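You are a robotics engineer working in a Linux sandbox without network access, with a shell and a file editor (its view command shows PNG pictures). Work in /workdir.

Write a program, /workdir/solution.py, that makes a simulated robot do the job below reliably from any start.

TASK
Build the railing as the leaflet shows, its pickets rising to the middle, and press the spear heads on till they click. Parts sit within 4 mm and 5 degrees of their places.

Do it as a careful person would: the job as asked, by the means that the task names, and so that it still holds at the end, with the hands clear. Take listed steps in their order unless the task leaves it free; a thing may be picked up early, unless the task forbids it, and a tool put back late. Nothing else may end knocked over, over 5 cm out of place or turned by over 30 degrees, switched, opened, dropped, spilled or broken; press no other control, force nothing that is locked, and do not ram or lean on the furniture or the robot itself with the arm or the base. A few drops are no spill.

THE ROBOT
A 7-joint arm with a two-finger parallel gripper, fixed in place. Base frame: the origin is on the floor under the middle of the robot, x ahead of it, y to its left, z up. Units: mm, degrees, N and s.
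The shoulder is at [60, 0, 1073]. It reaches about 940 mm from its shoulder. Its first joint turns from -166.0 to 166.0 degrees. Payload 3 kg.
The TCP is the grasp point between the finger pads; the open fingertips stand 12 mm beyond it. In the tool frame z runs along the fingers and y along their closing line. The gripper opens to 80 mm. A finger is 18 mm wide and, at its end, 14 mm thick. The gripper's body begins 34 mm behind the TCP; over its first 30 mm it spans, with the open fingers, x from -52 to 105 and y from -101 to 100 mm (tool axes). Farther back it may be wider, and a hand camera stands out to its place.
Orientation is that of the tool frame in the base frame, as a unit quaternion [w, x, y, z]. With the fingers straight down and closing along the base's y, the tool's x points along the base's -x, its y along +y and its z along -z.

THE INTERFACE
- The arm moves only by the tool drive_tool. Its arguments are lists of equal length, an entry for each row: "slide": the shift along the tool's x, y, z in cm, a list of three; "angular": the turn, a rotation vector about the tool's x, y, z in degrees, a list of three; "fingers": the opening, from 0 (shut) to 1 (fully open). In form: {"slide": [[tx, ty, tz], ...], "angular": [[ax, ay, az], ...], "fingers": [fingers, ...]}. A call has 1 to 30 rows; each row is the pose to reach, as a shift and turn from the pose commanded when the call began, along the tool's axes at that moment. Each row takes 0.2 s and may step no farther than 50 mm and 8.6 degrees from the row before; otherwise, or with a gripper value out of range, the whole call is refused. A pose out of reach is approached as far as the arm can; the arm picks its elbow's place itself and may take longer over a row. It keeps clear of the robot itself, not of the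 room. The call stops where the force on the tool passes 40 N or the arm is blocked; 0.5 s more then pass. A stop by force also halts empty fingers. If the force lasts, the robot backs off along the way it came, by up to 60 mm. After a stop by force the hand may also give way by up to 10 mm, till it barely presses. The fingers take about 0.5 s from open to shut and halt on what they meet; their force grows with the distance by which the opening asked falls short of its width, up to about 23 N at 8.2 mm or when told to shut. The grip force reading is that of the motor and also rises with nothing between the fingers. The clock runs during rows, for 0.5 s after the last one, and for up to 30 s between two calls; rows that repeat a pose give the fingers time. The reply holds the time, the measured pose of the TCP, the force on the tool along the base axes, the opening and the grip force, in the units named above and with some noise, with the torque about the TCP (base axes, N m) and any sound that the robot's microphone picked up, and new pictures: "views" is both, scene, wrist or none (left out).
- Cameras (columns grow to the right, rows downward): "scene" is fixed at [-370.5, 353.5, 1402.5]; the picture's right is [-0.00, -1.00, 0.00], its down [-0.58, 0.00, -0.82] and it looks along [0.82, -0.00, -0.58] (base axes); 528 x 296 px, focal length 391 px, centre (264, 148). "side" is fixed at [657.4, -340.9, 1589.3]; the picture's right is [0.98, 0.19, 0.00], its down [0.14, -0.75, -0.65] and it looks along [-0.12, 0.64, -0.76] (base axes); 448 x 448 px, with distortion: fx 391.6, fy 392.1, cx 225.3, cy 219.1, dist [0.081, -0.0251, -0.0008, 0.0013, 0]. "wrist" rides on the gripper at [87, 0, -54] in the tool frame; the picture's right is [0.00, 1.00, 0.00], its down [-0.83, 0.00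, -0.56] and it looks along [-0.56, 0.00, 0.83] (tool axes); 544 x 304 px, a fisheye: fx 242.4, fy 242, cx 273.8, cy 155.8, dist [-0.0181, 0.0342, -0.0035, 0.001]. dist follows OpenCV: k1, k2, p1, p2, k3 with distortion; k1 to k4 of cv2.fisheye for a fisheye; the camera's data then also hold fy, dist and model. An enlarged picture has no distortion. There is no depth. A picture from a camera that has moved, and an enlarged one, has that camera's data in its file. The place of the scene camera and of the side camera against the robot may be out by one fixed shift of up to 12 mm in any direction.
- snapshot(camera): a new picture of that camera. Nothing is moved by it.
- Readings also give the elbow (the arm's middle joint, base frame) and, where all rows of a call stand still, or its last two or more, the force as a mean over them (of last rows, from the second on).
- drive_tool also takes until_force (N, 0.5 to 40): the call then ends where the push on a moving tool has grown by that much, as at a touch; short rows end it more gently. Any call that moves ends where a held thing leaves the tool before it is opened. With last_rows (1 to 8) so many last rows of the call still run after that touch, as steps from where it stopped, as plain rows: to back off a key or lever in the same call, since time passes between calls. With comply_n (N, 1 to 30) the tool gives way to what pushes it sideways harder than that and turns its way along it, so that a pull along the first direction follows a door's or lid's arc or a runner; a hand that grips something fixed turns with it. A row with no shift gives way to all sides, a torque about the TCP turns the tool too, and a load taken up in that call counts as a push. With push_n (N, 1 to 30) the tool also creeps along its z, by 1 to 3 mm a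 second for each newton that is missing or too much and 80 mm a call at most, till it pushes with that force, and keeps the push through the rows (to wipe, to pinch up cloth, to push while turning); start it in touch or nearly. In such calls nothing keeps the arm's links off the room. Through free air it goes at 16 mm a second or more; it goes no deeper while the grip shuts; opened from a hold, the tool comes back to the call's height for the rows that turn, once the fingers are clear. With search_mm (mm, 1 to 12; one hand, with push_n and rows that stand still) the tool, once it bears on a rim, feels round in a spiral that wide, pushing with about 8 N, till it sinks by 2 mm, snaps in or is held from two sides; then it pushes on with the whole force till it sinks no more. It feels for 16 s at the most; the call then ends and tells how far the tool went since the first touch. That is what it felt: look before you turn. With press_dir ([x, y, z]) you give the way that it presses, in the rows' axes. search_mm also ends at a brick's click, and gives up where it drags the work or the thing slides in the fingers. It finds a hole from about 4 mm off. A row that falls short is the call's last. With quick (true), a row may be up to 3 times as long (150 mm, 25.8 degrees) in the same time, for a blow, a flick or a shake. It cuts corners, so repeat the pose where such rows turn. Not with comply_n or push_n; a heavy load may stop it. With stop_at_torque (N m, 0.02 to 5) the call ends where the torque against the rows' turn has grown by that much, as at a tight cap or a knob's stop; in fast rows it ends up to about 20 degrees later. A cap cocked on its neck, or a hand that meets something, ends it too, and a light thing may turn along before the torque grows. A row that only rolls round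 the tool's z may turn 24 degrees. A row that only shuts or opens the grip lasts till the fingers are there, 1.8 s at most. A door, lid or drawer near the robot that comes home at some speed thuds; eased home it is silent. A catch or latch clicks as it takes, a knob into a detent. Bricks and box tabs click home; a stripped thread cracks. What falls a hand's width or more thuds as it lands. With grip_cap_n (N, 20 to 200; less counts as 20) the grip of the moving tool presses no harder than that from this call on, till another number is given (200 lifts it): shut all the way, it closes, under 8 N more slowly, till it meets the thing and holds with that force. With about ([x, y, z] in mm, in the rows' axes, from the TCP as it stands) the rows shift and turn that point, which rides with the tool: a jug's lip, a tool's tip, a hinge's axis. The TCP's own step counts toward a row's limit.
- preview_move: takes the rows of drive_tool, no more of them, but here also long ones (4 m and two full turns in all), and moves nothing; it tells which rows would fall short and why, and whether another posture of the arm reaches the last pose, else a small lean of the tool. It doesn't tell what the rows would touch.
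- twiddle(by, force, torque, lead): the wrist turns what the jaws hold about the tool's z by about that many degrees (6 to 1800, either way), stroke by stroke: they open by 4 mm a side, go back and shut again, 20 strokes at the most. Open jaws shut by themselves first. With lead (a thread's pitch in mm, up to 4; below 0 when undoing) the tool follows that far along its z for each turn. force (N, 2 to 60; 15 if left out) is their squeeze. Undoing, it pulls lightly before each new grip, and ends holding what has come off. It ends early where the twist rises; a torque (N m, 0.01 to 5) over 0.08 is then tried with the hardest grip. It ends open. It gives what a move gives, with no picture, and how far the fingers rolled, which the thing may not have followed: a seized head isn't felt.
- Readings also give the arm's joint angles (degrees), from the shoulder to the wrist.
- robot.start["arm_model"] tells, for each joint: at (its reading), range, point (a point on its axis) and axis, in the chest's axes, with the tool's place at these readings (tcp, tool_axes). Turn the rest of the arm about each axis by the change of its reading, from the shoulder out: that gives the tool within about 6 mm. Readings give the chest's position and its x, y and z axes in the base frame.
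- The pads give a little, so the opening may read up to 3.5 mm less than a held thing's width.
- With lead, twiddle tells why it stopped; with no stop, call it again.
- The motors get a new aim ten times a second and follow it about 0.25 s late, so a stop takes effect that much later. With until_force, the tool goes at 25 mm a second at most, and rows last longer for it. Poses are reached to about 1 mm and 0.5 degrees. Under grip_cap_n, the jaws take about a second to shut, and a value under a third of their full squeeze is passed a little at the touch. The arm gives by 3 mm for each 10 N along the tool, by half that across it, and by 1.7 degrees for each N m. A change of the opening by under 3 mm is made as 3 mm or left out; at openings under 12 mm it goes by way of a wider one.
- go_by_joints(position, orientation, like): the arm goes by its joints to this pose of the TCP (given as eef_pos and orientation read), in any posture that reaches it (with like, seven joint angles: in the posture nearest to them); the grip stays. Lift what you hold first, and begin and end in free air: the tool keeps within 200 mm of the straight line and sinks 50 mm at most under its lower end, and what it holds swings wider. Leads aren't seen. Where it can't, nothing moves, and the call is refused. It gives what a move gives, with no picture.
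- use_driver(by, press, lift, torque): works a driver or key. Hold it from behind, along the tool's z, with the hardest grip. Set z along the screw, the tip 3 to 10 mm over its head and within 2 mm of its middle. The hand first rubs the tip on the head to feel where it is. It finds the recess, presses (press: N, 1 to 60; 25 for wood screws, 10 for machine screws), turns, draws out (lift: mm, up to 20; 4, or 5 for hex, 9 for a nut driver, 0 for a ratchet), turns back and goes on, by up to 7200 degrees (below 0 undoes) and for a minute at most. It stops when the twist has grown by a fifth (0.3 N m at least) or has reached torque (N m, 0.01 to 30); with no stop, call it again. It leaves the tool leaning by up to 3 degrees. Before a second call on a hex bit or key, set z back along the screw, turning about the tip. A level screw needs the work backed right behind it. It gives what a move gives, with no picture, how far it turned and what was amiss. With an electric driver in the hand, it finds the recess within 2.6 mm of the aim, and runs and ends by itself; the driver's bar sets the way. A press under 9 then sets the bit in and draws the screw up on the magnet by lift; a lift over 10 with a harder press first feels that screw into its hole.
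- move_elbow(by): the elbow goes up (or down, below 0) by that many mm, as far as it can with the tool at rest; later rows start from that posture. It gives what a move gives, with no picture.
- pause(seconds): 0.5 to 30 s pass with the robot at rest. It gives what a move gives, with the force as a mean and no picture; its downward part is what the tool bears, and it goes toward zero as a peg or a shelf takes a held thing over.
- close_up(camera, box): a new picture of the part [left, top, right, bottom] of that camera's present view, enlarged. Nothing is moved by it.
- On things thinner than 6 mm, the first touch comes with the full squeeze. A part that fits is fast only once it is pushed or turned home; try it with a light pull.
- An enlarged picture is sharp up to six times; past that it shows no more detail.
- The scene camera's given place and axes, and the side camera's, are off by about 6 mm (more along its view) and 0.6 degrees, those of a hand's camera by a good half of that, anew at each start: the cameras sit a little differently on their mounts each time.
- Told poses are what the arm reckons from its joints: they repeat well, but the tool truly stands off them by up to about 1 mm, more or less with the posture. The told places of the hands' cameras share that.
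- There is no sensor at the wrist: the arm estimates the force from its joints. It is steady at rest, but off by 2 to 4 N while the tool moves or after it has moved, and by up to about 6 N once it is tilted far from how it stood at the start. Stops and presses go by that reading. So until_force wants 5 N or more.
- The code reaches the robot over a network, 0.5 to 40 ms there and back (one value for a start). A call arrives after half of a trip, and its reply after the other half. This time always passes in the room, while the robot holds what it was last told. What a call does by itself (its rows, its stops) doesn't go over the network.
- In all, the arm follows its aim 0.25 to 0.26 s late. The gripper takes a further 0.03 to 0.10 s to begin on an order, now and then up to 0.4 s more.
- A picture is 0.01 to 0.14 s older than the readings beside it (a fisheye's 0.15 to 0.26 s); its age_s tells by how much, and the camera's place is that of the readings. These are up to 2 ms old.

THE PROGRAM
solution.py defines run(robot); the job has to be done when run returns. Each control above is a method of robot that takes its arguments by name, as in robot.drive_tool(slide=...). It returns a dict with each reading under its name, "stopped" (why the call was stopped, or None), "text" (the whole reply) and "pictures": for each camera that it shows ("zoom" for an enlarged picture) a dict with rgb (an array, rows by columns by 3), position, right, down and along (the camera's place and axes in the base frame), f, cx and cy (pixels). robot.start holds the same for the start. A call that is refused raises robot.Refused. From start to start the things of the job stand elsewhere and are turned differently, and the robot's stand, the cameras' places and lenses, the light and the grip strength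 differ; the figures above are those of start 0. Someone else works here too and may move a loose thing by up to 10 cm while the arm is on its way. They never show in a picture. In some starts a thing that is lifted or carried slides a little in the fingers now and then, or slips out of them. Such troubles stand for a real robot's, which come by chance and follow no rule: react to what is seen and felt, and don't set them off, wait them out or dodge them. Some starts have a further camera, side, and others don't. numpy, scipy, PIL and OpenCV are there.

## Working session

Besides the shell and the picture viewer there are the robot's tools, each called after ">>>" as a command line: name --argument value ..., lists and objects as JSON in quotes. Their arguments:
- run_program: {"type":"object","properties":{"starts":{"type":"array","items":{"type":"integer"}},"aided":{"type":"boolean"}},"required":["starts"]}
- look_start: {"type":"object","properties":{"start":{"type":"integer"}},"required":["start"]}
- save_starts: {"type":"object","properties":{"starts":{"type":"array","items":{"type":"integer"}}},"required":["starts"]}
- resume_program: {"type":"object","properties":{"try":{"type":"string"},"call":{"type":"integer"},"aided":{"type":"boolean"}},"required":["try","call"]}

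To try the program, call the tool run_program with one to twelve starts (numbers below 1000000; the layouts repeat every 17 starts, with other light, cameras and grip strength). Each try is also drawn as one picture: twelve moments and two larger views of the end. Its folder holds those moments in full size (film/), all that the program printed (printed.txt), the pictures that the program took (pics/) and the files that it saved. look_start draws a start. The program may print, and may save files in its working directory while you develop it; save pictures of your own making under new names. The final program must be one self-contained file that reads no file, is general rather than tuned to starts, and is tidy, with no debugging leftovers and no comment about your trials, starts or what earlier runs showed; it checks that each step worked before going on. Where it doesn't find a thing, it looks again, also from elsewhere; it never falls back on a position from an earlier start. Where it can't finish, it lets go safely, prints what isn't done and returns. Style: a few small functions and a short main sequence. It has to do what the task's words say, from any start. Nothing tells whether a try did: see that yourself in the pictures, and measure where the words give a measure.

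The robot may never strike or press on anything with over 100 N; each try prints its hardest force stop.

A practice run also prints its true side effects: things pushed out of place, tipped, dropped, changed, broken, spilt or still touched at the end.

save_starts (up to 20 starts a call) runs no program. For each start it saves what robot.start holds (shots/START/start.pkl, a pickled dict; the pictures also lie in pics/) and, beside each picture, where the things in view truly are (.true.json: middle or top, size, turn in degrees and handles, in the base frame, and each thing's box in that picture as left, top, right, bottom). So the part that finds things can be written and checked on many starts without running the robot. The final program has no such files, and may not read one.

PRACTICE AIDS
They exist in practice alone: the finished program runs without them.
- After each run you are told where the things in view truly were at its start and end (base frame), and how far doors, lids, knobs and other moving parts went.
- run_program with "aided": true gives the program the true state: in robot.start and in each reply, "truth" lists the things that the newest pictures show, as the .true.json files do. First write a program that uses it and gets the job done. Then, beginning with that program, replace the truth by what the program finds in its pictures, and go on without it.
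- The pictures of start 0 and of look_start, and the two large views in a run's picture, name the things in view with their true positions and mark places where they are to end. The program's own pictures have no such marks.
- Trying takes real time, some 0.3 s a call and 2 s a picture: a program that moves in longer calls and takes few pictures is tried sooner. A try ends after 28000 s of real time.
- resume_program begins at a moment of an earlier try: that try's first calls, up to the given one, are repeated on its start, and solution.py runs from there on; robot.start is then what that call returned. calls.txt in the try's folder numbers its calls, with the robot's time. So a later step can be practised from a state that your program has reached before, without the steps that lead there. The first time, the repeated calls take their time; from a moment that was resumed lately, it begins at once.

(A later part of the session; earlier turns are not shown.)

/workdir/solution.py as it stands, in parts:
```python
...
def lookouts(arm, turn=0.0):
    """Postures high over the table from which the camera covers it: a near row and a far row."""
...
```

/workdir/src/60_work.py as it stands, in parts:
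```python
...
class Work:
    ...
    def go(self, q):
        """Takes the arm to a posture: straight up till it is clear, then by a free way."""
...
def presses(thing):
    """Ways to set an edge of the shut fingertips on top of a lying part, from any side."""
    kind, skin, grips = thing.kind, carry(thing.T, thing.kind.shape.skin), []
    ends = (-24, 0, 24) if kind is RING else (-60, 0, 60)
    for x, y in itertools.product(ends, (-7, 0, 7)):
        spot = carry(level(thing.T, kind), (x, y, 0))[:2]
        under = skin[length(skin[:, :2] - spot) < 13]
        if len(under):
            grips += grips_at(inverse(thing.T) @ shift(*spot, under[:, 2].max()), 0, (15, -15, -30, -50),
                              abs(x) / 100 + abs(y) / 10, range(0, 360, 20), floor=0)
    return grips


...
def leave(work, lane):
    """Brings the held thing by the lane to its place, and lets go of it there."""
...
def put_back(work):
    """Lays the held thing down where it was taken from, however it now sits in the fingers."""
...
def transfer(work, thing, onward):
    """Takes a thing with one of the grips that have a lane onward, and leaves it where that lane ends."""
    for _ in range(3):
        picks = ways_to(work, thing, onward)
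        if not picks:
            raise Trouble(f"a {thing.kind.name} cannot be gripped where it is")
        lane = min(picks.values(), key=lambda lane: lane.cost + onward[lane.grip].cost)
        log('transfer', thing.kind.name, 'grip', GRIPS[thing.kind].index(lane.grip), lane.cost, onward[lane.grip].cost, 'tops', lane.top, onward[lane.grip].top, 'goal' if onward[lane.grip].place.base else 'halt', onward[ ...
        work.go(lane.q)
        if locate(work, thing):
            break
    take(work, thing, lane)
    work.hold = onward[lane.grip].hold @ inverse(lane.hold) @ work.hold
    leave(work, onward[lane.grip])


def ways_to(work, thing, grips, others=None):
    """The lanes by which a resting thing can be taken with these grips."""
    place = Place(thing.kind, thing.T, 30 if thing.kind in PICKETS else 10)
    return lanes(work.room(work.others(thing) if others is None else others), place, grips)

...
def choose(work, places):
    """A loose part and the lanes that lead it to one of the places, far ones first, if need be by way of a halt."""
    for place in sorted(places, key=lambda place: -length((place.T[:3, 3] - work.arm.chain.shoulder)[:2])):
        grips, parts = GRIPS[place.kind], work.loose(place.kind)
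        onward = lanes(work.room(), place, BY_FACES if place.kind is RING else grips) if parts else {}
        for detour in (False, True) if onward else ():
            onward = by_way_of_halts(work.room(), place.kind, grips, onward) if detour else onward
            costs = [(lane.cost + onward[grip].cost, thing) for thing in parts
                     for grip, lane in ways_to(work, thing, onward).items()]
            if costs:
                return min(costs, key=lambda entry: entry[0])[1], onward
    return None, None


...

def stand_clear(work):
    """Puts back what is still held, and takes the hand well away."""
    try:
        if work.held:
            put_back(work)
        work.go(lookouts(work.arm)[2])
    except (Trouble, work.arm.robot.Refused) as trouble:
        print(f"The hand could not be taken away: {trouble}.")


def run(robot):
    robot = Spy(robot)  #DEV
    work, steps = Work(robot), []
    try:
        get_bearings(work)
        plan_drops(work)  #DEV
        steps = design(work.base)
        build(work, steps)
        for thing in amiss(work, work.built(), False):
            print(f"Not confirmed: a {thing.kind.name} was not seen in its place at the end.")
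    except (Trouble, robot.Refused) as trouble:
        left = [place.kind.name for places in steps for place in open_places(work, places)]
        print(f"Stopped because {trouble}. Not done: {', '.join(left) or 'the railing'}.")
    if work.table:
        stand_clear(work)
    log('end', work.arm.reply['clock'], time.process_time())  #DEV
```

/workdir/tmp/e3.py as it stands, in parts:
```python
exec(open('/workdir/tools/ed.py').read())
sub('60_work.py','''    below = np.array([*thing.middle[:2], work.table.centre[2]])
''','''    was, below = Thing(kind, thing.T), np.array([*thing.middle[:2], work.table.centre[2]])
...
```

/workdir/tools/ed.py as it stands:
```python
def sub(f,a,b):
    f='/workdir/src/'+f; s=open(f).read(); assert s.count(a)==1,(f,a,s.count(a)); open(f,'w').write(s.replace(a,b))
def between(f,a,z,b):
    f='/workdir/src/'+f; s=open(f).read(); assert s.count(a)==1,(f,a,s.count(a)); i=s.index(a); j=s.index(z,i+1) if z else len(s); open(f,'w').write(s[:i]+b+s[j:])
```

```bash
cd /workdir; cat src/45_plan.py src/50_arm.py src/20_parts.py src/25_hand.py; ls runs/044_start173; cat runs/044_start173/printed.txt; head -c 6000 runs/044_start173/calls.txt
```

```text
# ---------------------------------------------------------------- planning

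class Room:
    """The space that the table, some things on it and the wall behind it leave to the arm."""

    def __init__(self, chain, table, things):
        self.chain, self.table, self.top = chain, table, table.centre[2]
        clouds = [(carry(T, shape.skin), np.minimum(shape.skin[:, 2] / 4, 13) * (shape is LEAFLET.shape))
                  for shape, T in things]
        sides = [table.T @ turn @ shift(table.half[k % 2] + 50) for k, turn in enumerate(QUARTERS)]
        back = max(sides, key=lambda side: side[:3, 0] @ (table.centre - chain.shoulder))
        clouds += [(carry(back, np.mgrid[:1, -700:700:30, :700:30].reshape(3, -1).T), 15)]
        self.points = np.vstack([points for points, _ in clouds])
        self.berths = np.concatenate([np.full(len(points), berth) for points, berth in clouds])
        self.tree, self.cells = KDTree(self.points), {}

    def lift(self, tool, opening, margin=0.0, held=None):
        """How far the hand, and what it holds (shape, pose in the tool), must be raised to be free from there up."""
        bodies = [(fingers(opening), tool, 1.3), (PALM, tool, 3.0), (FITTINGS, tool, 3.0)]
        cell = tuple(np.round(tool[:2, 3] / 50) * 50)
        if cell not in self.cells:
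            around = length(self.points[:, :2] - cell) < 270
            self.cells[cell] = np.float32([*self.points[around].T, self.berths[around]])
        lift = 0.0
        for shape, T, least in bodies + ([(held[0], tool @ held[1], 0.0)] if held else []):
            corners, keep = carry(T, shape.corners), least + margin
            (x0, y0, z0), (x1, y1, _) = (corners.min(0) - keep).tolist(), (corners.max(0) + keep).tolist()
            x, y, z, berth = self.cells[cell]
            below = (x + berth > x0) & (x - berth < x1) & (y + berth > y0) & (y - berth < y1)
            near = self.cells[cell][:, below & (z + berth > z0)]
            lift = max(lift, self.top - z0)
            if near.size:
                lift = max(lift, shape.lift_over(carry(inverse(T), near[:3].T), T[2, :3], near[3] + keep))
        return lift

    def arm_gap(self, q):
        """How far the arm keeps off everything, its own stand included, in each posture."""
        centres = self.chain.balls(q)
        distance, nearest = self.tree.query(centres, distance_upper_bound=200)
        distance = np.minimum(distance - np.r_[self.berths, 0][nearest], centres[..., 2] - self.top)
        stand = length(centres[:, -5:, :2] - self.chain.shoulder[:2]).min(1) - 230
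        return np.minimum((distance - self.chain.ball_radii).min(1), stand)

    def passable(self, a, b, opening, held):
        q = np.linspace(a, b, 2 + int(abs(b - a) @ (1, 1, 0.7, 0.7, 0.3, 0.4, 0.15) / 1.5))
        return self.arm_gap(q).min() > 2 and not any(self.lift(T, opening, 12, held) for T in self.chain.tools(q))

    def raised(self, q):
        """Postures that hold the tool higher and higher, drawn in where it would be out of reach."""
        tool = self.chain.tools(q[None])[0]
        inward = (self.chain.shoulder - tool[:3, 3])[:2]
        postures = [q]
        for up in (60, 130, 210, 300, 400):
            goals = np.array([shift(*inward / length(inward) * pull * up, up) @ tool for pull in (0, 0.2, 0.4, 0.7)])
            for ease in (0, 1500):
                found, reached = self.chain.solve(goals, [q] * 4, rounds=25, ease=ease)
                if reached.any():
                    postures.append(found[reached.argmax()])
                    break
        return postures

    def route(self, start, end, opening, held):
        """The postures of the lowest free way from start to end, or None."""
        columns = self.raised(start), self.raised(end)

        @cache
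        def climb(side, i):
            """The postures that lead up a column to its i-th, in as few hops as are free, or None."""
            q = columns[side][i]
            for k, foot in enumerate(columns[side][:i]):
                if climb(side, k) is not None and self.passable(foot + (q - foot) / 4, q, opening, held):
                    return climb(side, k) + [q]
            return None if i else []

        for i, j in sorted(np.ndindex(*map(len, columns)), key=sum):
            if None not in (climb(0, i), climb(1, j)) and self.passable(columns[0][i], columns[1][j], opening, held):
                return climb(0, i) + climb(1, j)[::-1] + [end]
        return None


class Place:
    """Where a thing is taken or left: on the table, or on the bottom rail and then in its axes.

    The thing comes down to it from rise above, and may be let go slack above it.
    """

    def __init__(self, kind, T, rise=0.0, slack=2.0, base=None):
        self.kind, self.own, self.rise, self.slack, self.base = kind, T, rise, slack, base
        self.clicked = False

    @property
    def T(self):
        return self.base.T @ self.own if self.base else self.own


# The hand comes down to place.T @ hold from top above it, where the arm has the posture q
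Lane = namedtuple("Lane", "cost place grip hold top q")


def lanes(room, place, grips):
    """For each of the grips that can be used at a place, the best way to come down there."""
    chain, kind, drafts, goals = room.chain, place.kind, [], []
    for grip in grips:
        for hold in kind.turns @ grip.hold:
            tool = place.T @ hold
            low = room.lift(tool, grip.opening) if tool[2, 2] < 0.2 else np.inf
            if low <= place.slack:
                tight = sum(room.lift(shift(z=low) @ tool, grip.opening, margin) > 2 * margin for margin in (3, 8))
                top = max(place.rise + 45, 65, room.lift(tool, 80, 16, (kind.shape, inverse(hold))))
                drop = (low / 20) ** 2 if kind is RING else low / 60        # no picket guides a ring down
                cost = grip.cost + drop + tight / 3 + 3 * abs(tool[2, 1])
                drafts.append(Lane(cost, place, grip, hold, top, None))
                goals += [[shift(z=up) @ tool for up in np.linspace(low, top, 3)]] * 3
    if not drafts:
        return {}
    goals = np.array(goals)
    q, works = chain.solve(goals[:, 0], chain.seeds(goals[::3, 0]).reshape(-1, 7))
    costs = np.where(works, 0.0, np.inf)
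    for stop in range(3):
        live = np.isfinite(costs)
        if live.any():
            q[live], works = chain.solve(goals[live, stop], q[live], rounds=12, ease=0)
            gap = room.arm_gap(q[live])
            costs[live] += np.where(works & (gap > 8), chain.strain(q[live])[0] / 3 + 3 / np.maximum(gap, 8), np.inf)
    return cheapest(drafts[i // 3]._replace(cost=drafts[i // 3].cost + costs[i], q=q[i])
                    for i in np.flatnonzero(np.isfinite(costs)))


def cheapest(found):
    """Of some lanes, the cheapest for each grip."""
    return {lane.grip: lane for lane in sorted(found, key=lambda lane: -lane.cost)}


def halts(room, kind):
    """Places on the table, in easy reach and far from everything, where a thing can be left to be gripped anew."""
    grid = carry(room.table.T, np.mgrid[-800:800:25, -800:800:25, :1].reshape(3, -1).T)
    grid = grid[room.table.inset(grid) > 50] * (1, 1, 0) + (0, 0, room.top)
    effort = abs(length((grid - room.chain.shoulder)[:, :2]) - 560) / 3
    clutter, places = KDTree(thinned(room.points[:, :2], 8)), []
    for rest in kind.halts:
        T = pose(room.table.T[:3, :3]) @ shift(*-carry(rest, kind.shape.middle)[:2]) @ rest
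        covered = grid[:, None] + thinned(carry(T, kind.shape.skin) * (1, 1, 0), 25)
        space = np.minimum(clutter.query(covered[..., :2])[0], room.table.inset(covered)).min(1)
        merit = np.where(space > 25, np.minimum(space, 110) - effort, -np.inf)
        for _ in range(2):
            if merit.max() > -np.inf:
                places.append(Place(kind, shift(*grid[merit.argmax()]) @ T))
                merit[length(grid - grid[merit.argmax()]) < 200] = -np.inf
    return places


def by_way_of_halts(room, kind, grips, onward):
    """Adds to the lanes onward (one for each grip) those to halts from which they can be reached."""
    stops = [lanes(room, place, grips) for place in halts(room, kind)]
    onward = dict(onward)
    for stop in stops + stops:
        rest = min((lane.cost + onward[grip].cost for grip, lane in stop.items() if grip in onward), default=np.inf)
        for grip, lane in stop.items():
            if lane.cost + rest + 2 < (onward[grip].cost if grip in onward else np.inf):
                onward[grip] = lane._replace(cost=lane.cost + rest + 2)
    return onward


def viewpoints(room, points, things):
    """Up to three postures, the best first, from which the camera shows most of the points, each from another side."""
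    chain, middle = room.chain, (points.min(0) + points.max(0)) / 2
    focus = carry(LENS @ spin("x", 8), (0, 0, 190 + 0.7 * length(np.ptp(points, axis=0))))
    tools = [hand_pose(middle, bearing, tilt) @ shift(*-focus)
             for bearing in range(0, 360, 20) for tilt in (-15, 10, 25)]
    tools = np.array([tool for tool in tools if room.lift(tool, 80, 20) == 0]).reshape(-1, 4, 4)
    q, works = chain.solve(tools, chain.seeds(tools)[:, 0])
    eyes = (tools @ LENS)[:, :3, 3]
    sides = (eyes - middle) / length(eyes - middle)[:, None]
    shown = np.array([unhidden(eye, points, things).sum() for eye in eyes])
    shown = shown / shown.max(initial=1)
    merit = np.where(works & (room.arm_gap(q) > 20), shown - abs(sides[:, 2] - 0.65) - chain.strain(q)[0] / 3, -np.inf)
    found = []
    while len(found) < 3 and merit.max(initial=-np.inf) > -np.inf:
        found.append(q[merit.argmax()])
        merit[sides @ sides[merit.argmax()] > 0.8] = -np.inf
    return found


def design(base):
    """The leaflet's steps after the bottom rail, each as the places of its parts."""
    row = [(kind, x, SEAT + kind.shape.high[2]) for kind, x in zip((SHORT, MEDIUM, LONG, MEDIUM, SHORT), HOLES)]
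    highest = SEAT + LONG.shape.high[2]
    channel = BEAM + 50        # its underside, on the collars
    ring = channel + 4.7 + 25.5
    flat = ring + 25.5 + 2.5
    return [[Place(kind, shift(x, 0, SEAT), BEAM - SEAT, 12, base) for kind, x, _ in row],
            [Place(COLLAR, shift(x, 0, BEAM + 25), top - BEAM, top - BEAM - 18, base) for _, x, top in row[::2]],
            [Place(CHANNEL, shift(z=channel), highest - channel, 100, base)],
            [Place(RING, shift(x + PITCH / 2, 0, ring) @ spin("x", 90), max(top, next_top) - ring + 12, 58, base)
             for (_, x, top), (_, _, next_top) in zip(row, row[1:])],
            [Place(FLAT, shift(z=flat), highest - flat + 2.5, 45, base)],
            [Place(SPEAR, shift(x, 0, top - 19), 19, 0, base) for _, x, top in row]]


# ---------------------------------------------------------------- moving and looking

class Arm:
    """The robot, driven by tool poses. T is the pose commanded; the wrist camera's place corrects the readings."""

    def __init__(self, robot):
        self.robot, self.reply, self.chain = robot, robot.start, Chain(robot.start)
        self.lens, self.table_tint, self.bias, self.sounds = LENS, None, np.zeros(3), ""
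        self.T, self.opening = self.measured, self.gap

    @property
    def measured(self):
        w, x, y, z = self.reply["orientation"]
        return pose(Rotation.from_quat([x, y, z, w]).as_matrix(), self.reply["eef_pos"] + self.bias)

    @property
    def q(self):
        return np.array(self.reply["joint angles"])

    @property
    def gap(self):
        return self.reply["finger_gap"]

    def ended(self, reply, T):
        """Takes in the reply to a move towards T, and tells whether the tool got there."""
        self.reply, self.sounds = reply, self.sounds + str(reply.get("heard", ""))
        arrived = not reply["stopped"] and "out of reach" not in reply["text"]
        self.T = T if arrived else self.measured
        note_move(self, T)  #DEV
        return arrived

    def move(self, *poses, opening=None, step=30.0, rests=0, **options):
        """Drives the tool straight through the poses, step mm a row; tells whether it got there."""
        self.opening, path = self.opening if opening is None else opening, []
        for A, B in zip((self.T, *poses), poses):
            way = apart(A, B)
            count = int(max(length(way[:3]) / step, length(way[3:]) / 7)) + 1
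            path += [A @ nudge(way * (k + 1) / count) for k in range(count)]
        path += [(self.T, *poses)[-1]] * rests
        for first in range(0, len(path), 30):
            part = path[first:first + 30]
            rows = np.array([apart(self.T, T) for T in part])
            reply = self.robot.drive_tool(slide=(rows[:, :3] / 10).tolist(), angular=rows[:, 3:].tolist(),
                                          fingers=[min(1.0, self.opening / 80)] * len(rows), views="none", **options)
            if not self.ended(reply, part[-1]):
                return False
        return True

    def fingers(self, opening):
        if opening != self.opening:
            self.move(opening=opening, rests=3)

    def swing(self, q, tries=2):
        """Goes to the posture q by the joints, in hops that bow little, or else in rows; tells whether it got there."""
        way = np.linspace(self.q, q, 9)
        tools = self.chain.tools(way)
        bow = tools[:, :3, 3] - np.linspace(*tools[[0, -1], :3, 3], 9)
        if length(bow).max() > 90 or bow[:, 2].min() < -25:
            return self.swing(way[4]) and self.swing(q)
        x, y, z, w = Rotation.from_matrix(tools[-1, :3, :3]).as_quat()
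        try:
            return self.ended(self.robot.go_by_joints(position=(tools[-1, :3, 3] - self.bias).tolist(),
                                                      orientation=[w, x, y, z], like=q.tolist()), tools[-1])
        except self.robot.Refused:
            log('REFUSED', self.q, q)  #DEV
            if not tries:
                return self.move(*tools[1:], step=15)
            return self.move(*tools[1:5], step=15) and self.swing(q, tries - 1)

    def look(self, points=None):
        """A view at rest, enlarged so far as still shows the points."""
        self.reply, camera = self.robot.pause(seconds=0.5), self.robot.start["pictures"]["wrist"]
        centre, height = np.array([camera["cx"], camera["cy"]]), camera["rgb"].shape[0]
        low, side = np.array([centre[0] - 0.41 * height, 0]), 0.82 * height
        if points is not None:
            rays = carry(inverse(self.T @ self.lens), points)
            aside = length(rays[:, :2])[:, None] + 1e-6
            pixels = rays[:, :2] / aside * np.arctan2(aside, rays[:, 2:]) * camera["f"]
            pixels = np.clip(pixels, -height / 2, height / 2) + centre
            side = np.clip(np.ptp(pixels, axis=0).max() + 10, 0.35 * height, height)
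            low = (pixels.min(0) + pixels.max(0) - side) / 2
            low[1] = np.clip(low[1], 0, height - side)
        picture = self.robot.close_up(camera="wrist", box=[int(v) for v in (*low, *(low + side))])["pictures"]["zoom"]
< truncated lines 283-315 >
...ze - 7), (4, size))])
    return Kind(name, shape, "iron", [shift(z=5) @ LYING], QUARTERS, [shift(z=5) @ LYING, UPRIGHT])


def holes(width, z, facing=1):
    return [(square(width, z, x), facing) for x in HOLES]


def flange(side):
    return np.vstack([box(-150, 150, 7.2 * side, 12 * side, 4.7, 8.2),
                      box(-148.5, 148.5, 8.7 * side, 10.5 * side, 9.7, 9.7)])


BASE = Kind("bottom rail", Shape(
    [box(-160, 160, -13, 13, 6, BEAM), box(120, 160, -70, 70, 0, 6), box(-160, -120, -70, 70, 0, 6)],
    holes(14.3, BEAM) + [(circle(9, 6, x, y, 12), 1) for x in (-140, 140) for y in (-52, 52)]), "red", [UPRIGHT])
PICKETS = SHORT, MEDIUM, LONG = picket("short picket", 170), picket("medium picket", 190), picket("long picket", 210)
COLLAR_RESTS = [shift(z=25), shift(z=15) @ LYING]
COLLAR = Kind("collar", Shape(
    [stack(circle, (24.2, 25 * s), (24.2, 20 * s), (19.5, 14 * s)) for s in (1, -1)]
    + [stack(circle, (19.5, -14), (27.5, -8), (30, -3.5), (30, 3.5), (27.5, 8), (19.5, 14))],
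    [(square(13.2, 25 * s), s) for s in (1, -1)], 1.5),
    "brass", COLLAR_RESTS, EIGHTHS, [*COLLAR_RESTS, COLLAR_RESTS[1] @ spin("z", 45)])
CHANNEL = Kind("channel rail", Shape(
    [box(-150, 150, -12, 12, 0, 4.7), flange(1), flange(-1)], holes(14.2, 4.7) + holes(12, 0, -1)),
    "red", [shift(z=14), UPRIGHT], stops=[UPRIGHT])
RING_RESTS = [shift(z=33.5) @ spin("x", 90), shift(z=25.5) @ spin("x", 90), shift(z=6)]
RING = Kind("ring", Shape(
    [stack(circle, (51, -5.9), (51, 5.9))], [(circle(45, 5.9 * s), s) for s in (1, -1)], 1.5, bore=45),
    "iron", RING_RESTS, [spin("z", a) @ way for way in (UPRIGHT, FLIPPED) for a in range(0, 360, 5)], RING_RESTS[1:])
FLAT = Kind("flat rail", Shape([box(-150, 150, -12, 12, -2.5, 2.5)], holes(13.7, 2.5) + holes(13.7, -2.5, -1)),
            "iron", [shift(z=16.5), shift(z=2.5)], EIGHTHS[::2], [shift(z=2.5)])
SPEAR_RESTS = [shift(z=8.4) @ spin("y", 89), UPRIGHT]
SPEAR = Kind("spear head", Shape(
    [stack(square, (16.7, 0), (16.7, 20)), stack(square, (17.1, 20), (17.1, 23), (8, 26)),
     stack(square, (8, 26), (18, 34), (2.4, 58))], [(square(13, 0), -1)], 1.0),
    "brass", SPEAR_RESTS, QUARTERS, SPEAR_RESTS)

LEAFLET = Kind("leaflet", Shape([np.array([(x, y, z) for x in (-211, 211) for y, z in ((0, 0), (150, 263), (198, 0))])],
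                                step=6.0), "paper", [UPRIGHT], [UPRIGHT])
STAND = Kind("picket stand", Shape([box(-105, 105, -40, 40, 0, 35)], step=3.0), "wood", [UPRIGHT])
CRADLES = Kind("ring stand", Shape(
    [box(-72, 72, -45, 45, 0, 8)] + [box(x - 23, x + 23, y + 6.7 * s, y + 10.7 * s, 8, 14)
                                     for x in (-42, 42) for y in (-28, 28) for s in (1, -1)]), "wood", [UPRIGHT])
TRESTLE = Kind("trestle", Shape(
    [box(x - 7.5, x + 7.5, -47, 47, 0, 14) for x in (-90, 90)] + [box(-90, 90, -8, 8, 0, 10)]), "wood", [UPRIGHT])
POINTED = (SPEAR, *PICKETS)        # these look different from their two ends


# ---------------------------------------------------------------- the hand and its grips

LENS = shift(87, 0, -54) @ spin("y", -34.26) @ spin("z", 90)        # the wrist camera in the tool's axes
PALM = Shape([np.vstack([box(-20, 20, -101, 100, -34, -34), box(-32, 32, -104, 102, -126, -85)])], step=6.0)
FITTINGS = Shape([box(-52, -25, -21, 21, -88, -44), carry(LENS, box(-14, 14, -14, 14, -30, 0)),
                  np.vstack([box(20, 30, -9, 9, -112, -94), box(86, 104, -9, 9, -84, -68)])], step=6.0)
PAD = np.array([[(8.9, 2, 9.3), (8.9, 9.45, 9.3)], [(8.9, 9.45, 9.3), (8.9, 9.45, -6.3)],      # edges of a black pad
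                [(8.9, 7.95, -6.3), (-8.7, 8.25, -5.8)], [(-8.7, 2, -5.8), (-8.7, 8.25, -5.8)]])


@cache
def fingers(opening):
    half = opening / 2
    return Shape([np.vstack([box(-9, 9, s * half, s * (half + 14), -6, 12),
                             box(-10.5, 10.5, s * (half + 3), s * (half + 26), -40, -30)]) for s in (1, -1)], step=6.0)


def pad_edges(opening):
    """Points on the edges of both pads, and the edges' directions there."""
    ends = np.vstack([(PAD + (0, opening / 2, 0)) * (1, side, 1) for side in (1, -1)])
    spans = ends[:, 1] - ends[:, 0]
    points = ends[:, 0] + np.linspace(0.15, 0.85, 10)[:, None, None] * spans
    return points.reshape(-1, 3), np.tile(spans / length(spans)[:, None], (10, 1))


def hand_pose(place, bearing, tilt=0.0, roll=0.0):
    """The tool pointing down, then tilted towards the bearing; that lowers its camera unless roll is 180."""
    return shift(*place) @ spin("z", bearing) @ spin("y", 180 - tilt) @ spin("z", roll)


class Grip:
    """A way to hold a thing: the tool's pose in the thing's axes, the width held, and a cost for being less sure."""

    def __init__(self, hold, width, cost=0.0, slant=0.0):
        self.hold, self.width, self.cost = hold, width, cost
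        self.opening = width and round(width / np.cos(np.radians(slant)) + 18 * np.tan(np.radians(slant))) + 11


def grips_at(frame, width, tilts, cost=0.0, yaws=(0,), floor=np.inf):
    """Grips from above at a frame's origin, drawn back so that the fingertips clear a floor that far below."""
    grips = []
    for tilt, yaw in itertools.product(tilts, yaws):
        slant = np.radians(abs(tilt))
        back = max(0, 12 * np.cos(slant) + 9 * np.sin(slant) + 1.6 - floor)
        grips.append(Grip(frame @ hand_pose((0, 0, back), yaw, tilt), width, cost + abs(tilt) / 200))
    return grips


def picket_grips(kind):
    top, middle = shift(z=kind.shape.high[2] - 15), shift(z=kind.shape.middle[2] + 10) @ LYING
    return (grips_at(top, 10, (0, 10, -10, 20, -20, 30, -30)) + grips_at(top, 10, (-40, 40, 50), 0.6)
            + grips_at(middle, 10, (-28, -15, 0, 15), 1.5, BOTH_WAYS, floor=5)
            + [grip for x in (-45, -25, 30, 55)
               for grip in grips_at(middle @ shift(x), 10, (-25, 0), 2.5, BOTH_WAYS, floor=5)])


def rail_grips(on_trestle, on_table):
    """on_trestle and on_table tell how far below the rail's origin the fingertips may reach there."""
    return (grips_at(UPRIGHT, 24, (0, 8, -8), floor=on_trestle)
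            + grips_at(UPRIGHT, 24, (20, -20, -35), 0.5, floor=on_trestle)
            + [grip for x in (-20, 20) for grip in grips_at(shift(x), 24, (0, 20, -20, -35), 1.5, floor=on_trestle)]
            + grips_at(UPRIGHT, 24, (0, -20), 1.0, floor=on_table))


def slanting_grips(frame, width, floor, most):
    """Grips that meet a lying thing at a slant of up to most, so that it turns as the fingers shut."""
    return [Grip(grip.hold, width, grip.cost + slant / 20, slant) for slant in range(15, most + 1, 15) for grip in
            grips_at(frame, width, (0, -20, -35, -45, 20), 0.0, (slant, -slant, 180 + slant, 180 - slant), floor)]


BOTH_WAYS, EDGEWISE = (0, 180), spin("x", -90)
GRIPS = {kind: picket_grips(kind) for kind in PICKETS}
SIDES = [spin("z", yaw) for yaw in range(0, 90, 15)]        # of a collar
GRIPS[COLLAR] = [grip for side in SIDES for grip in (
    grips_at(side @ shift(z=1), 30, (-20, -35, -45, -53))
    + grips_at(side @ shift(z=26), 24, (0, 20, -20, -35), 0.1)
    + grips_at(side @ shift(3, 0, 28), 24, (-45,), 0.6)
    + grips_at(side @ LYING @ shift(z=3), 30, (30, 15, 0, -20, -40), 1.2)                       # when it lies
    + grips_at(side @ LYING @ shift(z=3), 50, (0, -20, -40), 1.2, (90,)))]                      # by its ends
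GRIPS[CHANNEL], GRIPS[FLAT] = rail_grips(2.6, 0), rail_grips(6, 2.5)
BY_FACES = [grips_at(spin("z", roll) @ EDGEWISE @ shift(z=28), 11.8, (0,))[0] for roll in (0, 2.5)]        # of a ring
GRIPS[RING] = (BY_FACES
               + grips_at(EDGEWISE, 51, (0, -15, -30, -45), 0.5, (90, 270))                     # across it
               + grips_at(UPRIGHT, 51, (0, -20, -45, 31), 0.5, floor=6)
               + grips_at(shift(y=24), 3, (0, -20), 1.0, BOTH_WAYS, floor=6))                   # by its wall
GRIPS[SPEAR] = (grips_at(shift(z=11) @ LYING, 16.7, (-45, -40, -30, -20, -10, 0, 10), 0.0, BOTH_WAYS, floor=8.4)
                + grips_at(shift(z=29) @ LYING, 17.5, (-45, -30, 30), 0.6, BOTH_WAYS, floor=8.4)
                + grips_at(shift(z=29), 17.5, (0, 10, -10, 20, -20, 30, -30), 0.3)
                + grips_at(shift(z=36), 17.5, (-25, -30, -35), 0.8)
                + grips_at(shift(z=29) @ EDGEWISE, 58, (0, -15, -30, -45), 0.8, BOTH_WAYS, floor=8.4))    # by its ends
SLANTING = {kind: [grip for z in kind.shape.middle[2] + np.array([-45, 10, 55])
                   for grip in slanting_grips(shift(z=z) @ LYING, 10, 5, 45)] for kind in PICKETS}
SLANTING[CHANNEL], SLANTING[FLAT] = slanting_grips(UPRIGHT, 24, 0, 30), slanting_grips(UPRIGHT, 24, 2.5, 15)
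SLANTING[SPEAR] = slanting_grips(shift(z=29) @ LYING, 17, 8.4, 60)
calls.txt
film
film.png
pics
printed.txt
solution.py
Stopped because the arm was stopped on its way. Not done: medium picket, collar, collar, collar, channel rail, ring, ring, ring, ring, flat rail, spear head, spear head, spear head, spear head, spear head.
The hand could not be taken away: the arm was stopped on its way.
1 1.6 s drive_tool
2 3.0 s go_by_joints
3 4.0 s pause
4 4.0 s close_up
5 5.7 s go_by_joints
6 6.7 s pause
7 6.7 s close_up
8 7.9 s go_by_joints
9 8.9 s pause
10 8.9 s close_up
11 10.3 s go_by_joints
12 11.3 s pause
13 11.3 s close_up
14 13.2 s go_by_joints
15 14.2 s pause
16 14.2 s close_up
17 19.9 s go_by_joints
18 20.9 s pause
19 20.9 s close_up
20 22.4 s go_by_joints
21 23.4 s pause
22 23.4 s close_up
23 25.4 s go_by_joints
24 26.4 s pause
25 26.4 s close_up
26 27.9 s go_by_joints
27 28.9 s pause
28 28.9 s close_up
29 31.3 s drive_tool
30 32.3 s pause
31 32.3 s close_up
32 33.9 s drive_tool
33 34.9 s pause
34 34.9 s close_up
35 68.1 s go_by_joints
36 69.1 s pause
37 69.1 s close_up
38 70.9 s drive_tool
39 74.0 s drive_tool
40 75.3 s drive_tool
41 76.4 s drive_tool
42 77.5 s drive_tool
43 81.8 s go_by_joints
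44 82.7 s go_by_joints
45 83.7 s pause
46 83.7 s close_up
47 86.8 s drive_tool
48 87.8 s pause
49 87.8 s close_up
50 89.2 s drive_tool
51 90.3 s drive_tool
52 91.7 s drive_tool
53 93.0 s drive_tool
54 94.3 s drive_tool
55 98.5 s go_by_joints
56 99.5 s go_by_joints
57 100.6 s pause
58 100.6 s close_up
59 102.5 s drive_tool
60 105.7 s drive_tool
61 107.0 s drive_tool
62 108.1 s drive_tool
63 109.4 s drive_tool
64 111.9 s go_by_joints
65 112.8 s go_by_joints
66 113.8 s pause
67 113.8 s close_up
68 116.8 s drive_tool
69 117.8 s pause
70 117.8 s close_up
71 119.2 s drive_tool
72 120.3 s drive_tool
73 121.7 s drive_tool
74 123.0 s drive_tool
75 124.3 s drive_tool
76 129.8 s go_by_joints
77 131.9 s go_by_joints
78 132.8 s go_by_joints
79 133.8 s pause
80 133.8 s close_up
81 135.3 s drive_tool
82 138.8 s drive_tool
83 140.1 s drive_tool
84 141.8 s drive_tool
85 142.9 s drive_tool
86 144.6 s go_by_joints
87 147.2 s go_by_joints
88 148.3 s go_by_joints
89 149.3 s pause
90 149.3 s close_up
91 151.8 s drive_tool
92 152.8 s pause
93 152.8 s close_up
94 154.3 s drive_tool
95 156.4 s drive_tool
96 157.6 s drive_tool
97 158.9 s drive_tool
98 160.2 s drive_tool
99 161.7 s drive_tool
100 162.8 s pause
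101 162.8 s close_up
102 169.3 s go_by_joints
103 170.3 s pause
104 170.3 s close_up
105 171.7 s drive_tool
106 175.3 s drive_tool
107 176.6 s drive_tool
108 178.1 s drive_tool
109 179.2 s drive_tool
110 181.2 s go_by_joints
111 182.2 s pause
112 182.2 s close_up
113 184.8 s drive_tool
114 185.8 s pause
115 185.8 s close_up
116 187.5 s drive_tool
117 189.4 s drive_tool
118 190.5 s drive_tool
119 191.9 s drive_tool
120 192.9 s pause
121 192.9 s close_up
122 194.2 s drive_tool
123 196.2 s drive_tool
124 197.2 s drive_tool
125 198.6 s drive_tool
126 199.6 s pause
127 199.6 s close_up
128 200.9 s drive_tool
129 203.0 s drive_tool
130 204.1 s drive_tool
131 205.5 s drive_tool
132 206.5 s pause
133 206.5 s close_up
134 207.9 s drive_tool
135 209.8 s drive_tool
136 210.9 s drive_tool
137 212.3 s drive_tool
138 213.3 s pause
139 213.3 s close_up
140 214.8 s drive_tool
141 216.9 s drive_tool
142 218.0 s drive_tool
143 219.3 s drive_tool
144 220.3 s pause
145 220.3 s close_up
146 221.8 s drive_tool
147 223.7 s drive_tool
148 224.7 s drive_tool
149 226.0 s drive_tool
150 227.0 s pause
151 227.0 s close_up
152 228.9 s drive_tool
153 230.6 s drive_tool
154 231.5 s drive_tool
155 232.5 s pause
156 232.5 s close_up
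157 234.0 s drive_tool
158 235.8 s drive_tool
159 236.8 s drive_tool
160 239.3 s go_by_joints
161 240.0 s drive_tool
162 243.5 s drive_tool
163 245.6 s drive_tool
164 246.9 s drive_tool
165 248.4 s drive_tool
166 249.5 s go_by_joints
167 251.6 s go_by_joints
168 253.2 s go_by_joints
169 254.2 s pause
170 254.2 s close_up
171 256.0 s go_by_joints
172 257.0 s pause
173 257.0 s close_up
174 259.4 s go_by_joints
175 260.4 s pause
176 260.4 s close_up
177 262.0 s go_by_joints
178 263.0 s pause
179 263.0 s close_up
180 264.4 s go_by_joints
181 265.4 s pause
182 265.4 s close_up
183 271.3 s go_by_joints
184 272.3 s pause
185 272.4 s close_up
186 274.8 s go_by_joints
187 275.8 s pause
188 275.8 s close_up
189 277.3 s go_by_joints
190 278.3 s pause
191 278.3 s close_up
192 280.1 s go_by_joints
193 281.1 s pause
194 281.1 s close_up
195 314.0 s go_by_joints
196 315.0 s pause
197 315.0 s close_up
198 318.9 s go_by_joints
199 322.2 s go_by_joints
200 323.1 s go_by_joints
201 324.1 s pause
202 324.1 s close_up
203 326.5 s go_by_joints
204 327.5 s pause
205 327.5 s close_up
206 361.9 s go_by_joints
207 362.9 s pause
208 362.9 s close_up
209 364.9 s go_by_joints
210 365.9 s pause
211 366.0 s close_up
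212 367.5 s drive_tool
213 371.0 s drive_tool
214 373.1 s drive_tool
215 374.6 s drive_tool
216 375.7 s drive_tool
217 377.6 s go_by_joints
218 378.7 s pause
219 378.7 s close_up
220 381.0 s drive_tool
221 382.0 s pause
222 382.0 s close_up
223 383.6 s drive_tool
224 385.7 s drive_tool
225 386.9 s drive_tool
226 388.2 s drive_tool
227 389.6 s drive_tool
228 391.1 s drive_tool
229 392.1 s pause
230 392.1 s close_up
231 397.4 s go_by_joints
232 398.4 s pause
233 398.4 s close_up
234 400.8 s drive_tool
235 404.3 s drive_tool
236 405.6 s drive_tool
237 407.1 s drive_tool
238 408.3 s drive_tool
239 410.4 s go_by_joints
240 414.5 s go_by_joints
241 415.5 s pause
242 415.6 s close_up
243 418.0 s drive_tool
244 419.0 s pause
245 419.0 s close_up
246 420.3 s drive_tool
247 422.4 s drive_tool
248 423.7 s drive_tool
249 424.8 s drive_tool
250 426.1 s drive_tool
251 427.4 s drive_tool
252 428.4 s pause
253 428.4 s close_up
254 435.6 s go_by_joints
255 436.6 s pause
256 436.6 s close_up
257 438.2 s drive_tool
258 441.7 s drive_tool
259 443.0 s drive_tool
260 444.5 s drive_tool
261 445.6 s drive_tool
262 450.0 s go_by_joints
263 451.0 s pause
264 451.0 s close_up
265 453.5 s drive_tool
266 454.5 s pause
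267 454.5 s close_up
268 456.1 s drive_tool
269 458.0 s drive_tool
270 459.2 s drive_tool
271 460.6 s drive_tool
272 461.9 s drive_tool
273 463.4 s drive_tool
274 464.4 s pause
275 464.4 s close_up
276 469.5 s go_by_joints
277 470.5 s pause
278 470.5 s close_up
279 472.1 s drive_tool
280 481.3 s drive_tool
281 482.6 s drive_tool
282 484.4 
```

```bash
cd /workdir; python - <<'E'
exec(open('/workdir/tools/ed.py').read())
sub('45_plan.py',"""        self.clicked = False
""","""        self.clicked, self.balked = False, set()        # balked holds the grips that failed to bring a thing here
""")
sub('60_work.py',"""    leave(work, onward[lane.grip])

""","""    try:
        leave(work, onward[lane.grip])
    finally:
        if work.held:
            onward[lane.grip].place.balked.add(lane.grip)

""")
sub('60_work.py',"""        for detour in (False, True) if onward else ():
""","""        onward = {grip: lane for grip, lane in onward.items() if grip not in place.balked} or onward
        for detour in (False, True) if onward else ():
""")
sub('60_work.py',"""                return min(costs, key=lambda entry: entry[0])[1], onward
""","""                return min(costs, key=lambda entry: entry[0])[1], onward
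        place.balked.clear()
""")
between('60_work.py',"def stand_clear(work):","def run(robot):",'''def stand_clear(work):
    """Puts back what is still held, and takes the hand well away."""
    for tries_left in range(3, -1, -1):
        try:
            if work.held:
                put_back(work)
            return work.go(lookouts(work.arm)[2])
        except (Trouble, work.arm.robot.Refused) as trouble:
            if not tries_left:
                print(f"The hand could not be taken away: {trouble}.")


''')
sub('60_work.py',"(15, -15, -30, -50),","(15, -15, -30, -50, -65),")
E
bash tools/build.sh final; awk 'length>120' solution.py; grep -n 'DEV\|log(' solution.py; python -c "
import ast;ast.parse(open('solution.py').read());import solution;print('ok')"; python -m pyflakes solution.py 2>&1 | head; diff runs/044_start177/solution.py solution.py; cp -r src tmp/src_045
```

```text
1865 solution.py
328:# For each shade of a colour: log(R/G), log(B/G) and log(G) against the table top's own, and how widely each scatters
339:    r, g, b = np.log(cv2.GaussianBlur(rgb.astype(np.float32), (0, 0), 1.0) + 4).transpose(2, 0, 1)
ok
python3.13: No module named pyflakes
1097c1097
<         self.clicked = False
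---
>         self.clicked, self.balked = False, set()        # balked holds the grips that failed to bring a thing here
1550c1550
<             grips += grips_at(inverse(thing.T) @ shift(*spot, under[:, 2].max()), 0, (15, -15, -30, -50),
---
>             grips += grips_at(inverse(thing.T) @ shift(*spot, under[:, 2].max()), 0, (15, -15, -30, -50, -65),
1728c1728,1732
<     leave(work, onward[lane.grip])
---
>     try:
>         leave(work, onward[lane.grip])
>     finally:
>         if work.held:
>             onward[lane.grip].place.balked.add(lane.grip)
1743a1748
>         onward = {grip: lane for grip, lane in onward.items() if grip not in place.balked} or onward
1749a1755
>         place.balked.clear()
1837,1842c1843,1850
<     try:
<         if work.held:
<             put_back(work)
<         work.go(lookouts(work.arm)[2])
<     except (Trouble, work.arm.robot.Refused) as trouble:
<         print(f"The hand could not be taken away: {trouble}.")
---
>     for tries_left in range(3, -1, -1):
>         try:
>             if work.held:
>                 put_back(work)
>             return work.go(lookouts(work.arm)[2])
>         except (Trouble, work.arm.robot.Refused) as trouble:
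>             if not tries_left:
>                 print(f"The hand could not be taken away: {trouble}.")
```

```bash
cd /workdir; ls runs/044_start173/pics | head -50 | tr '\n' ' '; cat tools/sheet.py; cat src/05_dev.py; cat src/70_dev.py; sed -n 1,22p src/20_parts.py
```

```text
000_scene.json 000_scene.png 000_side.json 000_side.png 000_wrist.json 000_wrist.png 004_zoom.json 004_zoom.png 008_zoom.json 008_zoom.png 011_zoom.json 011_zoom.png 015_zoom.json 015_zoom.png 018_zoom.json 018_zoom.png 022_zoom.json 022_zoom.png 025_zoom.json 025_zoom.png 029_zoom.json 029_zoom.png 032_zoom.json 032_zoom.png 036_zoom.json 036_zoom.png 039_zoom.json 039_zoom.png 043_zoom.json 043_zoom.png 054_zoom.json 054_zoom.png 058_zoom.json 058_zoom.png 069_zoom.json 069_zoom.png 080_zoom.json 080_zoom.png 084_zoom.json 084_zoom.png 096_zoom.json 096_zoom.png 1001_zoom.json 1001_zoom.png 1015_zoom.json 1015_zoom.png 1018_zoom.json 1018_zoom.png 1021_zoom.json 1021_zoom.png import sys, glob, numpy as np
from PIL import Image, ImageDraw
run=sys.argv[1]; a,b=int(sys.argv[2]),int(sys.argv[3]); n=int(sys.argv[4]) if len(sys.argv)>4 else 200
ps=sorted(glob.glob(run+"/pics/*zoom*.png"), key=lambda s:int(s.split("/")[-1].split("_")[0]))
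print(len(ps)); ps=list(enumerate(ps))[a:b]
cols=1600//n
M = Image.new("RGB", (cols*n, n*((len(ps)+cols-1)//cols)))
for i,(k,p) in enumerate(ps):
    im = Image.open(p).convert("RGB").resize((n, n), Image.LANCZOS)
    im = Image.fromarray(np.uint8(255*(np.array(im)/255.)**0.7))
    ImageDraw.Draw(im).text((4,4), f"{k} "+p.split("/")[-1][:-9], fill=(255,255,0))
    M.paste(im, (i%cols*n, i//cols*n))
M.save("tmp/a.png")
import pickle, time  #DEV
np.set_printoptions(precision=2, suppress=True, linewidth=200)  #DEV
PICS, LOGFILE, ARMS = [], [], []  #DEV
SKIP = ('clock', 'eef_pos', 'orientation', 'force', 'torque', 'finger_gap', 'finger_force', 'joint angles', 'elbow', 'chest position', 'chest axes', "joints allow a turn about the tool's z of")  #DEV
def log(*a):  #DEV
    if not LOGFILE: LOGFILE.append(open('log.txt', 'w'))  #DEV
    print(*[round(float(x), 2) if isinstance(x, (float, np.floating)) else x for x in a], file=LOGFILE[0], flush=True)  #DEV
def note_move(arm, T):  #DEV
    r = arm.reply  #DEV
    log('   mv', TRUTH.get('calls'), r['clock'], np.array(r['eef_pos']), 'err', apart(T, arm.measured), 'F', r['force'], 'gap', r['finger_gap'], r['finger_force'], 'q', arm.q.round().astype(int), r['stopped'] or '', *[l for l in r['text'].split('\n') if l.split(':')[0] not in SKIP])  #DEV
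def note_view(arm, view, picture):  #DEV
    view.number = len(PICS); PICS.append(0)  #DEV
    w = ARMS[0]; state = dict(things=[(t.kind.name, t.T, t is w.held, bool(t.place)) for t in w.things], hold=w.hold, truth=TRUTH.get('now'))  #DEV
    with open('pics.pkl', 'ab') as f: pickle.dump((dict(picture, state=state, rgb=cv2.imencode('.png', picture['rgb'])[1]), view.opening, arm.lens, arm.table_tint, arm.reply['clock']), f)  #DEV
    log('   pic', view.number, 'f', view.f)  #DEV
TRUTH = {}  #DEV
class Spy:  #DEV
    def __init__(self, robot): self.robot, self.calls = robot, 0  #DEV
    def __getattr__(self, name):  #DEV
        f = getattr(self.robot, name)  #DEV
        if name in ('start', 'Refused'): return f  #DEV
        def call(**k):  #DEV
            self.calls += 1; TRUTH['calls'] = self.calls; r = f(**k)  #DEV
            if r.get('truth'): TRUTH['now'] = r['truth']  #DEV
            return r  #DEV
        return call  #DEV
def truly(kind, T):  #DEV
    m = carry(T, kind.shape.middle); c = [t for t in TRUTH.get('now', []) if t['name'].endswith(kind.name)]  #DEV
    if not c: return ''  #DEV
    t = min(c, key=lambda t: length(m - t['centre']))  #DEV
    return f"TRUE {(m - t['centre']).round(1)} tilt {t['tilt']}" if length(m - t['centre']) < 120 else ''  #DEV
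def note_things(work):  #DEV
    log('things', {k.name: sum(t.kind is k for t in work.things) - n for k, n in STOCK.items() if sum(t.kind is k for t in work.things) != n}, 'z', work.table.centre[2], 'cpu', time.process_time())  #DEV
    with open('things.pkl', 'ab') as f: pickle.dump(([(t.kind.name, t.T) for t in work.things], work.table.T, work.table.half, work.table.centre), f)  #DEV
DROPS, STREAK = {}, [0, 0]  #DEV
def too_many(work, trouble):  #DEV
    n = len(work.built()); STREAK[:] = n, (STREAK[1] + 1 if n == STREAK[0] else 1)  #DEV
    return STREAK[1] > 3  #DEV
def plan_drops(work):  #DEV
    rng = DROPS['rng'] = np.random.default_rng(int(work.base.T[:2, 3] @ (1000, 10)) % 100000)  #DEV
    for name, (chance, count) in MODE.items() if TRUTH.get("now") else ():  #DEV
        DROPS[name] = [0] * rng.integers(count) + [1] if rng.random() < chance else []  #DEV
def inject(work, tool=None, q=None):  #DEV
    if not work.held: return  #DEV
    arm, rng, todo = work.arm, DROPS['rng'], DROPS.get(work.held.kind.name.split()[-1], [])  #DEV
    if q is None: DROPS['now'] = todo.pop(0) if todo else 0  #DEV
    if not DROPS.get('now') or (q is None and rng.random() < 0.9): return  #DEV
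    DROPS['now'] = 0  #DEV
    if q is None: arm.move(shift(z=rng.uniform(40, max(45, min(100, tool[2, 3] - arm.T[2, 3])))) @ arm.T, step=8)  #DEV
    else: arm.swing(arm.q + (q - arm.q) * rng.uniform(0.1, 0.7))  #DEV
    T = arm.T @ inverse(work.hold); log('INJECT', work.held.kind.name, 'lift' if q is None else 'carry', carry(T, work.held.kind.shape.middle), 'from', work.origin.place.T[:3, 3])  #DEV
    arm.fingers(round(work.width) + 6); arm.robot.pause(seconds=0.5); work.lose(work.held, 'was dropped for a test')  #DEV
# ---------------------------------------------------------------- the parts

PITCH, SEAT, BEAM = 64, 12, 38        # bottom rail: holes apart, their floor, its top
HOLES = [PITCH * k for k in range(-2, 3)]
SLOTS = [42 * k for k in range(-2, 3)]        # of the picket stand
UPRIGHT, LYING, FLIPPED = np.eye(4), spin("y", 90), spin("x", 180)
QUARTERS = [spin("z", a) for a in (0, 90, 180, 270)]
EIGHTHS = [turn @ way for way in (UPRIGHT, FLIPPED) for turn in QUARTERS]


class Kind:
    """A sort of thing: how it looks, which turns leave it the same, and how it rests on the table.

    The first of its rests is the usual one. Its halts, in which it may be put down on the way, are the
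    stops at each quarter turn.
    """

    def __init__(self, name, shape, colour, rests, turns=QUARTERS[::2], stops=()):
        self.name, self.shape, self.colour, self.turns = name, shape, colour, np.array(turns)
        self.rests, self.halts = rests, []
        for T in [turn @ stop for stop in stops for turn in QUARTERS]:
            if not any(np.allclose(T @ turn, other) for turn in turns for other in self.halts):
```

```bash
cd /workdir; sed -n 76,90p src/50_arm.py; grep -n "^def \|^class " src/30_vision.py src/35_table.py; sed -n '/^def fit/,/^def colour_share/p' src/30_vision.py | head -150; ls tools
```

```text
            rays = carry(inverse(self.T @ self.lens), points)
            aside = length(rays[:, :2])[:, None] + 1e-6
            pixels = rays[:, :2] / aside * np.arctan2(aside, rays[:, 2:]) * camera["f"]
            pixels = np.clip(pixels, -height / 2, height / 2) + centre
            side = np.clip(np.ptp(pixels, axis=0).max() + 10, 0.35 * height, height)
            low = (pixels.min(0) + pixels.max(0) - side) / 2
            low[1] = np.clip(low[1], 0, height - side)
        picture = self.robot.close_up(camera="wrist", box=[int(v) for v in (*low, *(low + side))])["pictures"]["zoom"]
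        view = View(picture, self.gap, self.lens, self.table_tint)
        self.T, self.bias = view.tool, view.tool[:3, 3] - self.reply["eef_pos"]
        note_view(self, view, picture)  #DEV
        return view


src/30_vision.py:13:def tints(rgb):
src/30_vision.py:18:class View:
src/30_vision.py:134:def unhidden(eye, points, things):
src/30_vision.py:153:def settle(pairs, cameras, spread, reaches):
src/30_vision.py:184:def shown_edges(views, shape, T, others):
src/30_vision.py:189:def fit(views, kind, T, frame, spread, others, reach=1.5):
src/30_vision.py:205:def colour_share(views, kind, T, others, backdrop=()):
src/30_vision.py:217:def search(views, kind, T, frame, span, others, least=0, trust=0.07):
src/30_vision.py:238:def turned_by_hole(views, T, others):
src/30_vision.py:251:def shifted_by_rims(view, T, others):
src/30_vision.py:263:def level(T, kind):
src/30_vision.py:269:def colour_map(views, pictures, origin, cell, size):
src/30_vision.py:275:def spot(views, masks, kind, rest, centre, radius):
src/30_vision.py:301:def betters(places, scores):
src/30_vision.py:309:def tumble(views, masks, kind, centre, radius):
src/35_table.py:8:class Thing:
src/35_table.py:26:class Table:
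src/35_table.py:68:def lens_by_pads(views):
src/35_table.py:79:def lens_by_rail(views, lens, T):
src/35_table.py:88:def clash(kind, T, things, share=0.15):
src/35_table.py:94:def masks_for(views, table, kind, things):
src/35_table.py:103:def guesses(views, table, kind, rests, things):
src/35_table.py:110:def measure(views, kind, T, things, play, sliding=False):
src/35_table.py:118:def both_ways(kind, T):
src/35_table.py:124:def least_support(kind):
src/35_table.py:128:def resting(views, table, kind, rests, things, count):
src/35_table.py:139:def refits(views, kind, T, things):
src/35_table.py:154:def afloat(table, kind, T, things):
src/35_table.py:161:def askew(views, table, kind, things, count, centre, radius):
src/35_table.py:173:def find(views, table, kind, things, count, fallen):
src/35_table.py:196:def pickets_in(stand, views, things):
src/35_table.py:210:def tip_shown(views, kind, T, things):
src/35_table.py:221:def set_by_ends(views, kind, T, things):
src/35_table.py:234:def missing(kind, things):
src/35_table.py:238:def take_stock(views, table, things, fallen):
src/35_table.py:247:def first_sight(views, pad_views, near):
def fit(views, kind, T, frame, spread, others, reach=1.5):
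    """The pose near T whose edges fit the views, and how well they and its colour do (0 to 1).

    spread is how far T may be off, as a nudge in the axes of frame.
    """
    support, own = 0.0, inverse(frame) @ T
    for reaches in (np.geomspace(reach, 1, 2 + int(reach)), (0.7, 0.5, 0.4, 0.4)):
        pairs = shown_edges(views, kind.shape, frame @ own, others)
        if not pairs:
            return T, 0.0
        eyes = [inverse(view.eye) @ frame for view, _, _ in pairs]
        x, support = settle(pairs, lambda x: eyes @ (nudge(x) @ own), spread, reaches)
        own = nudge(x) @ own
    return frame @ own, support * min(1.0, 2 * colour_share(views, kind, frame @ own, others))


def colour_share(views, kind, T, others, backdrop=()):
build.sh
dev.py
digest.py
ed.py
gaps.py
last.py
mont.py
ortho.py
sheet.py
show.py
showlog.py
truth.py
xb.sh
```

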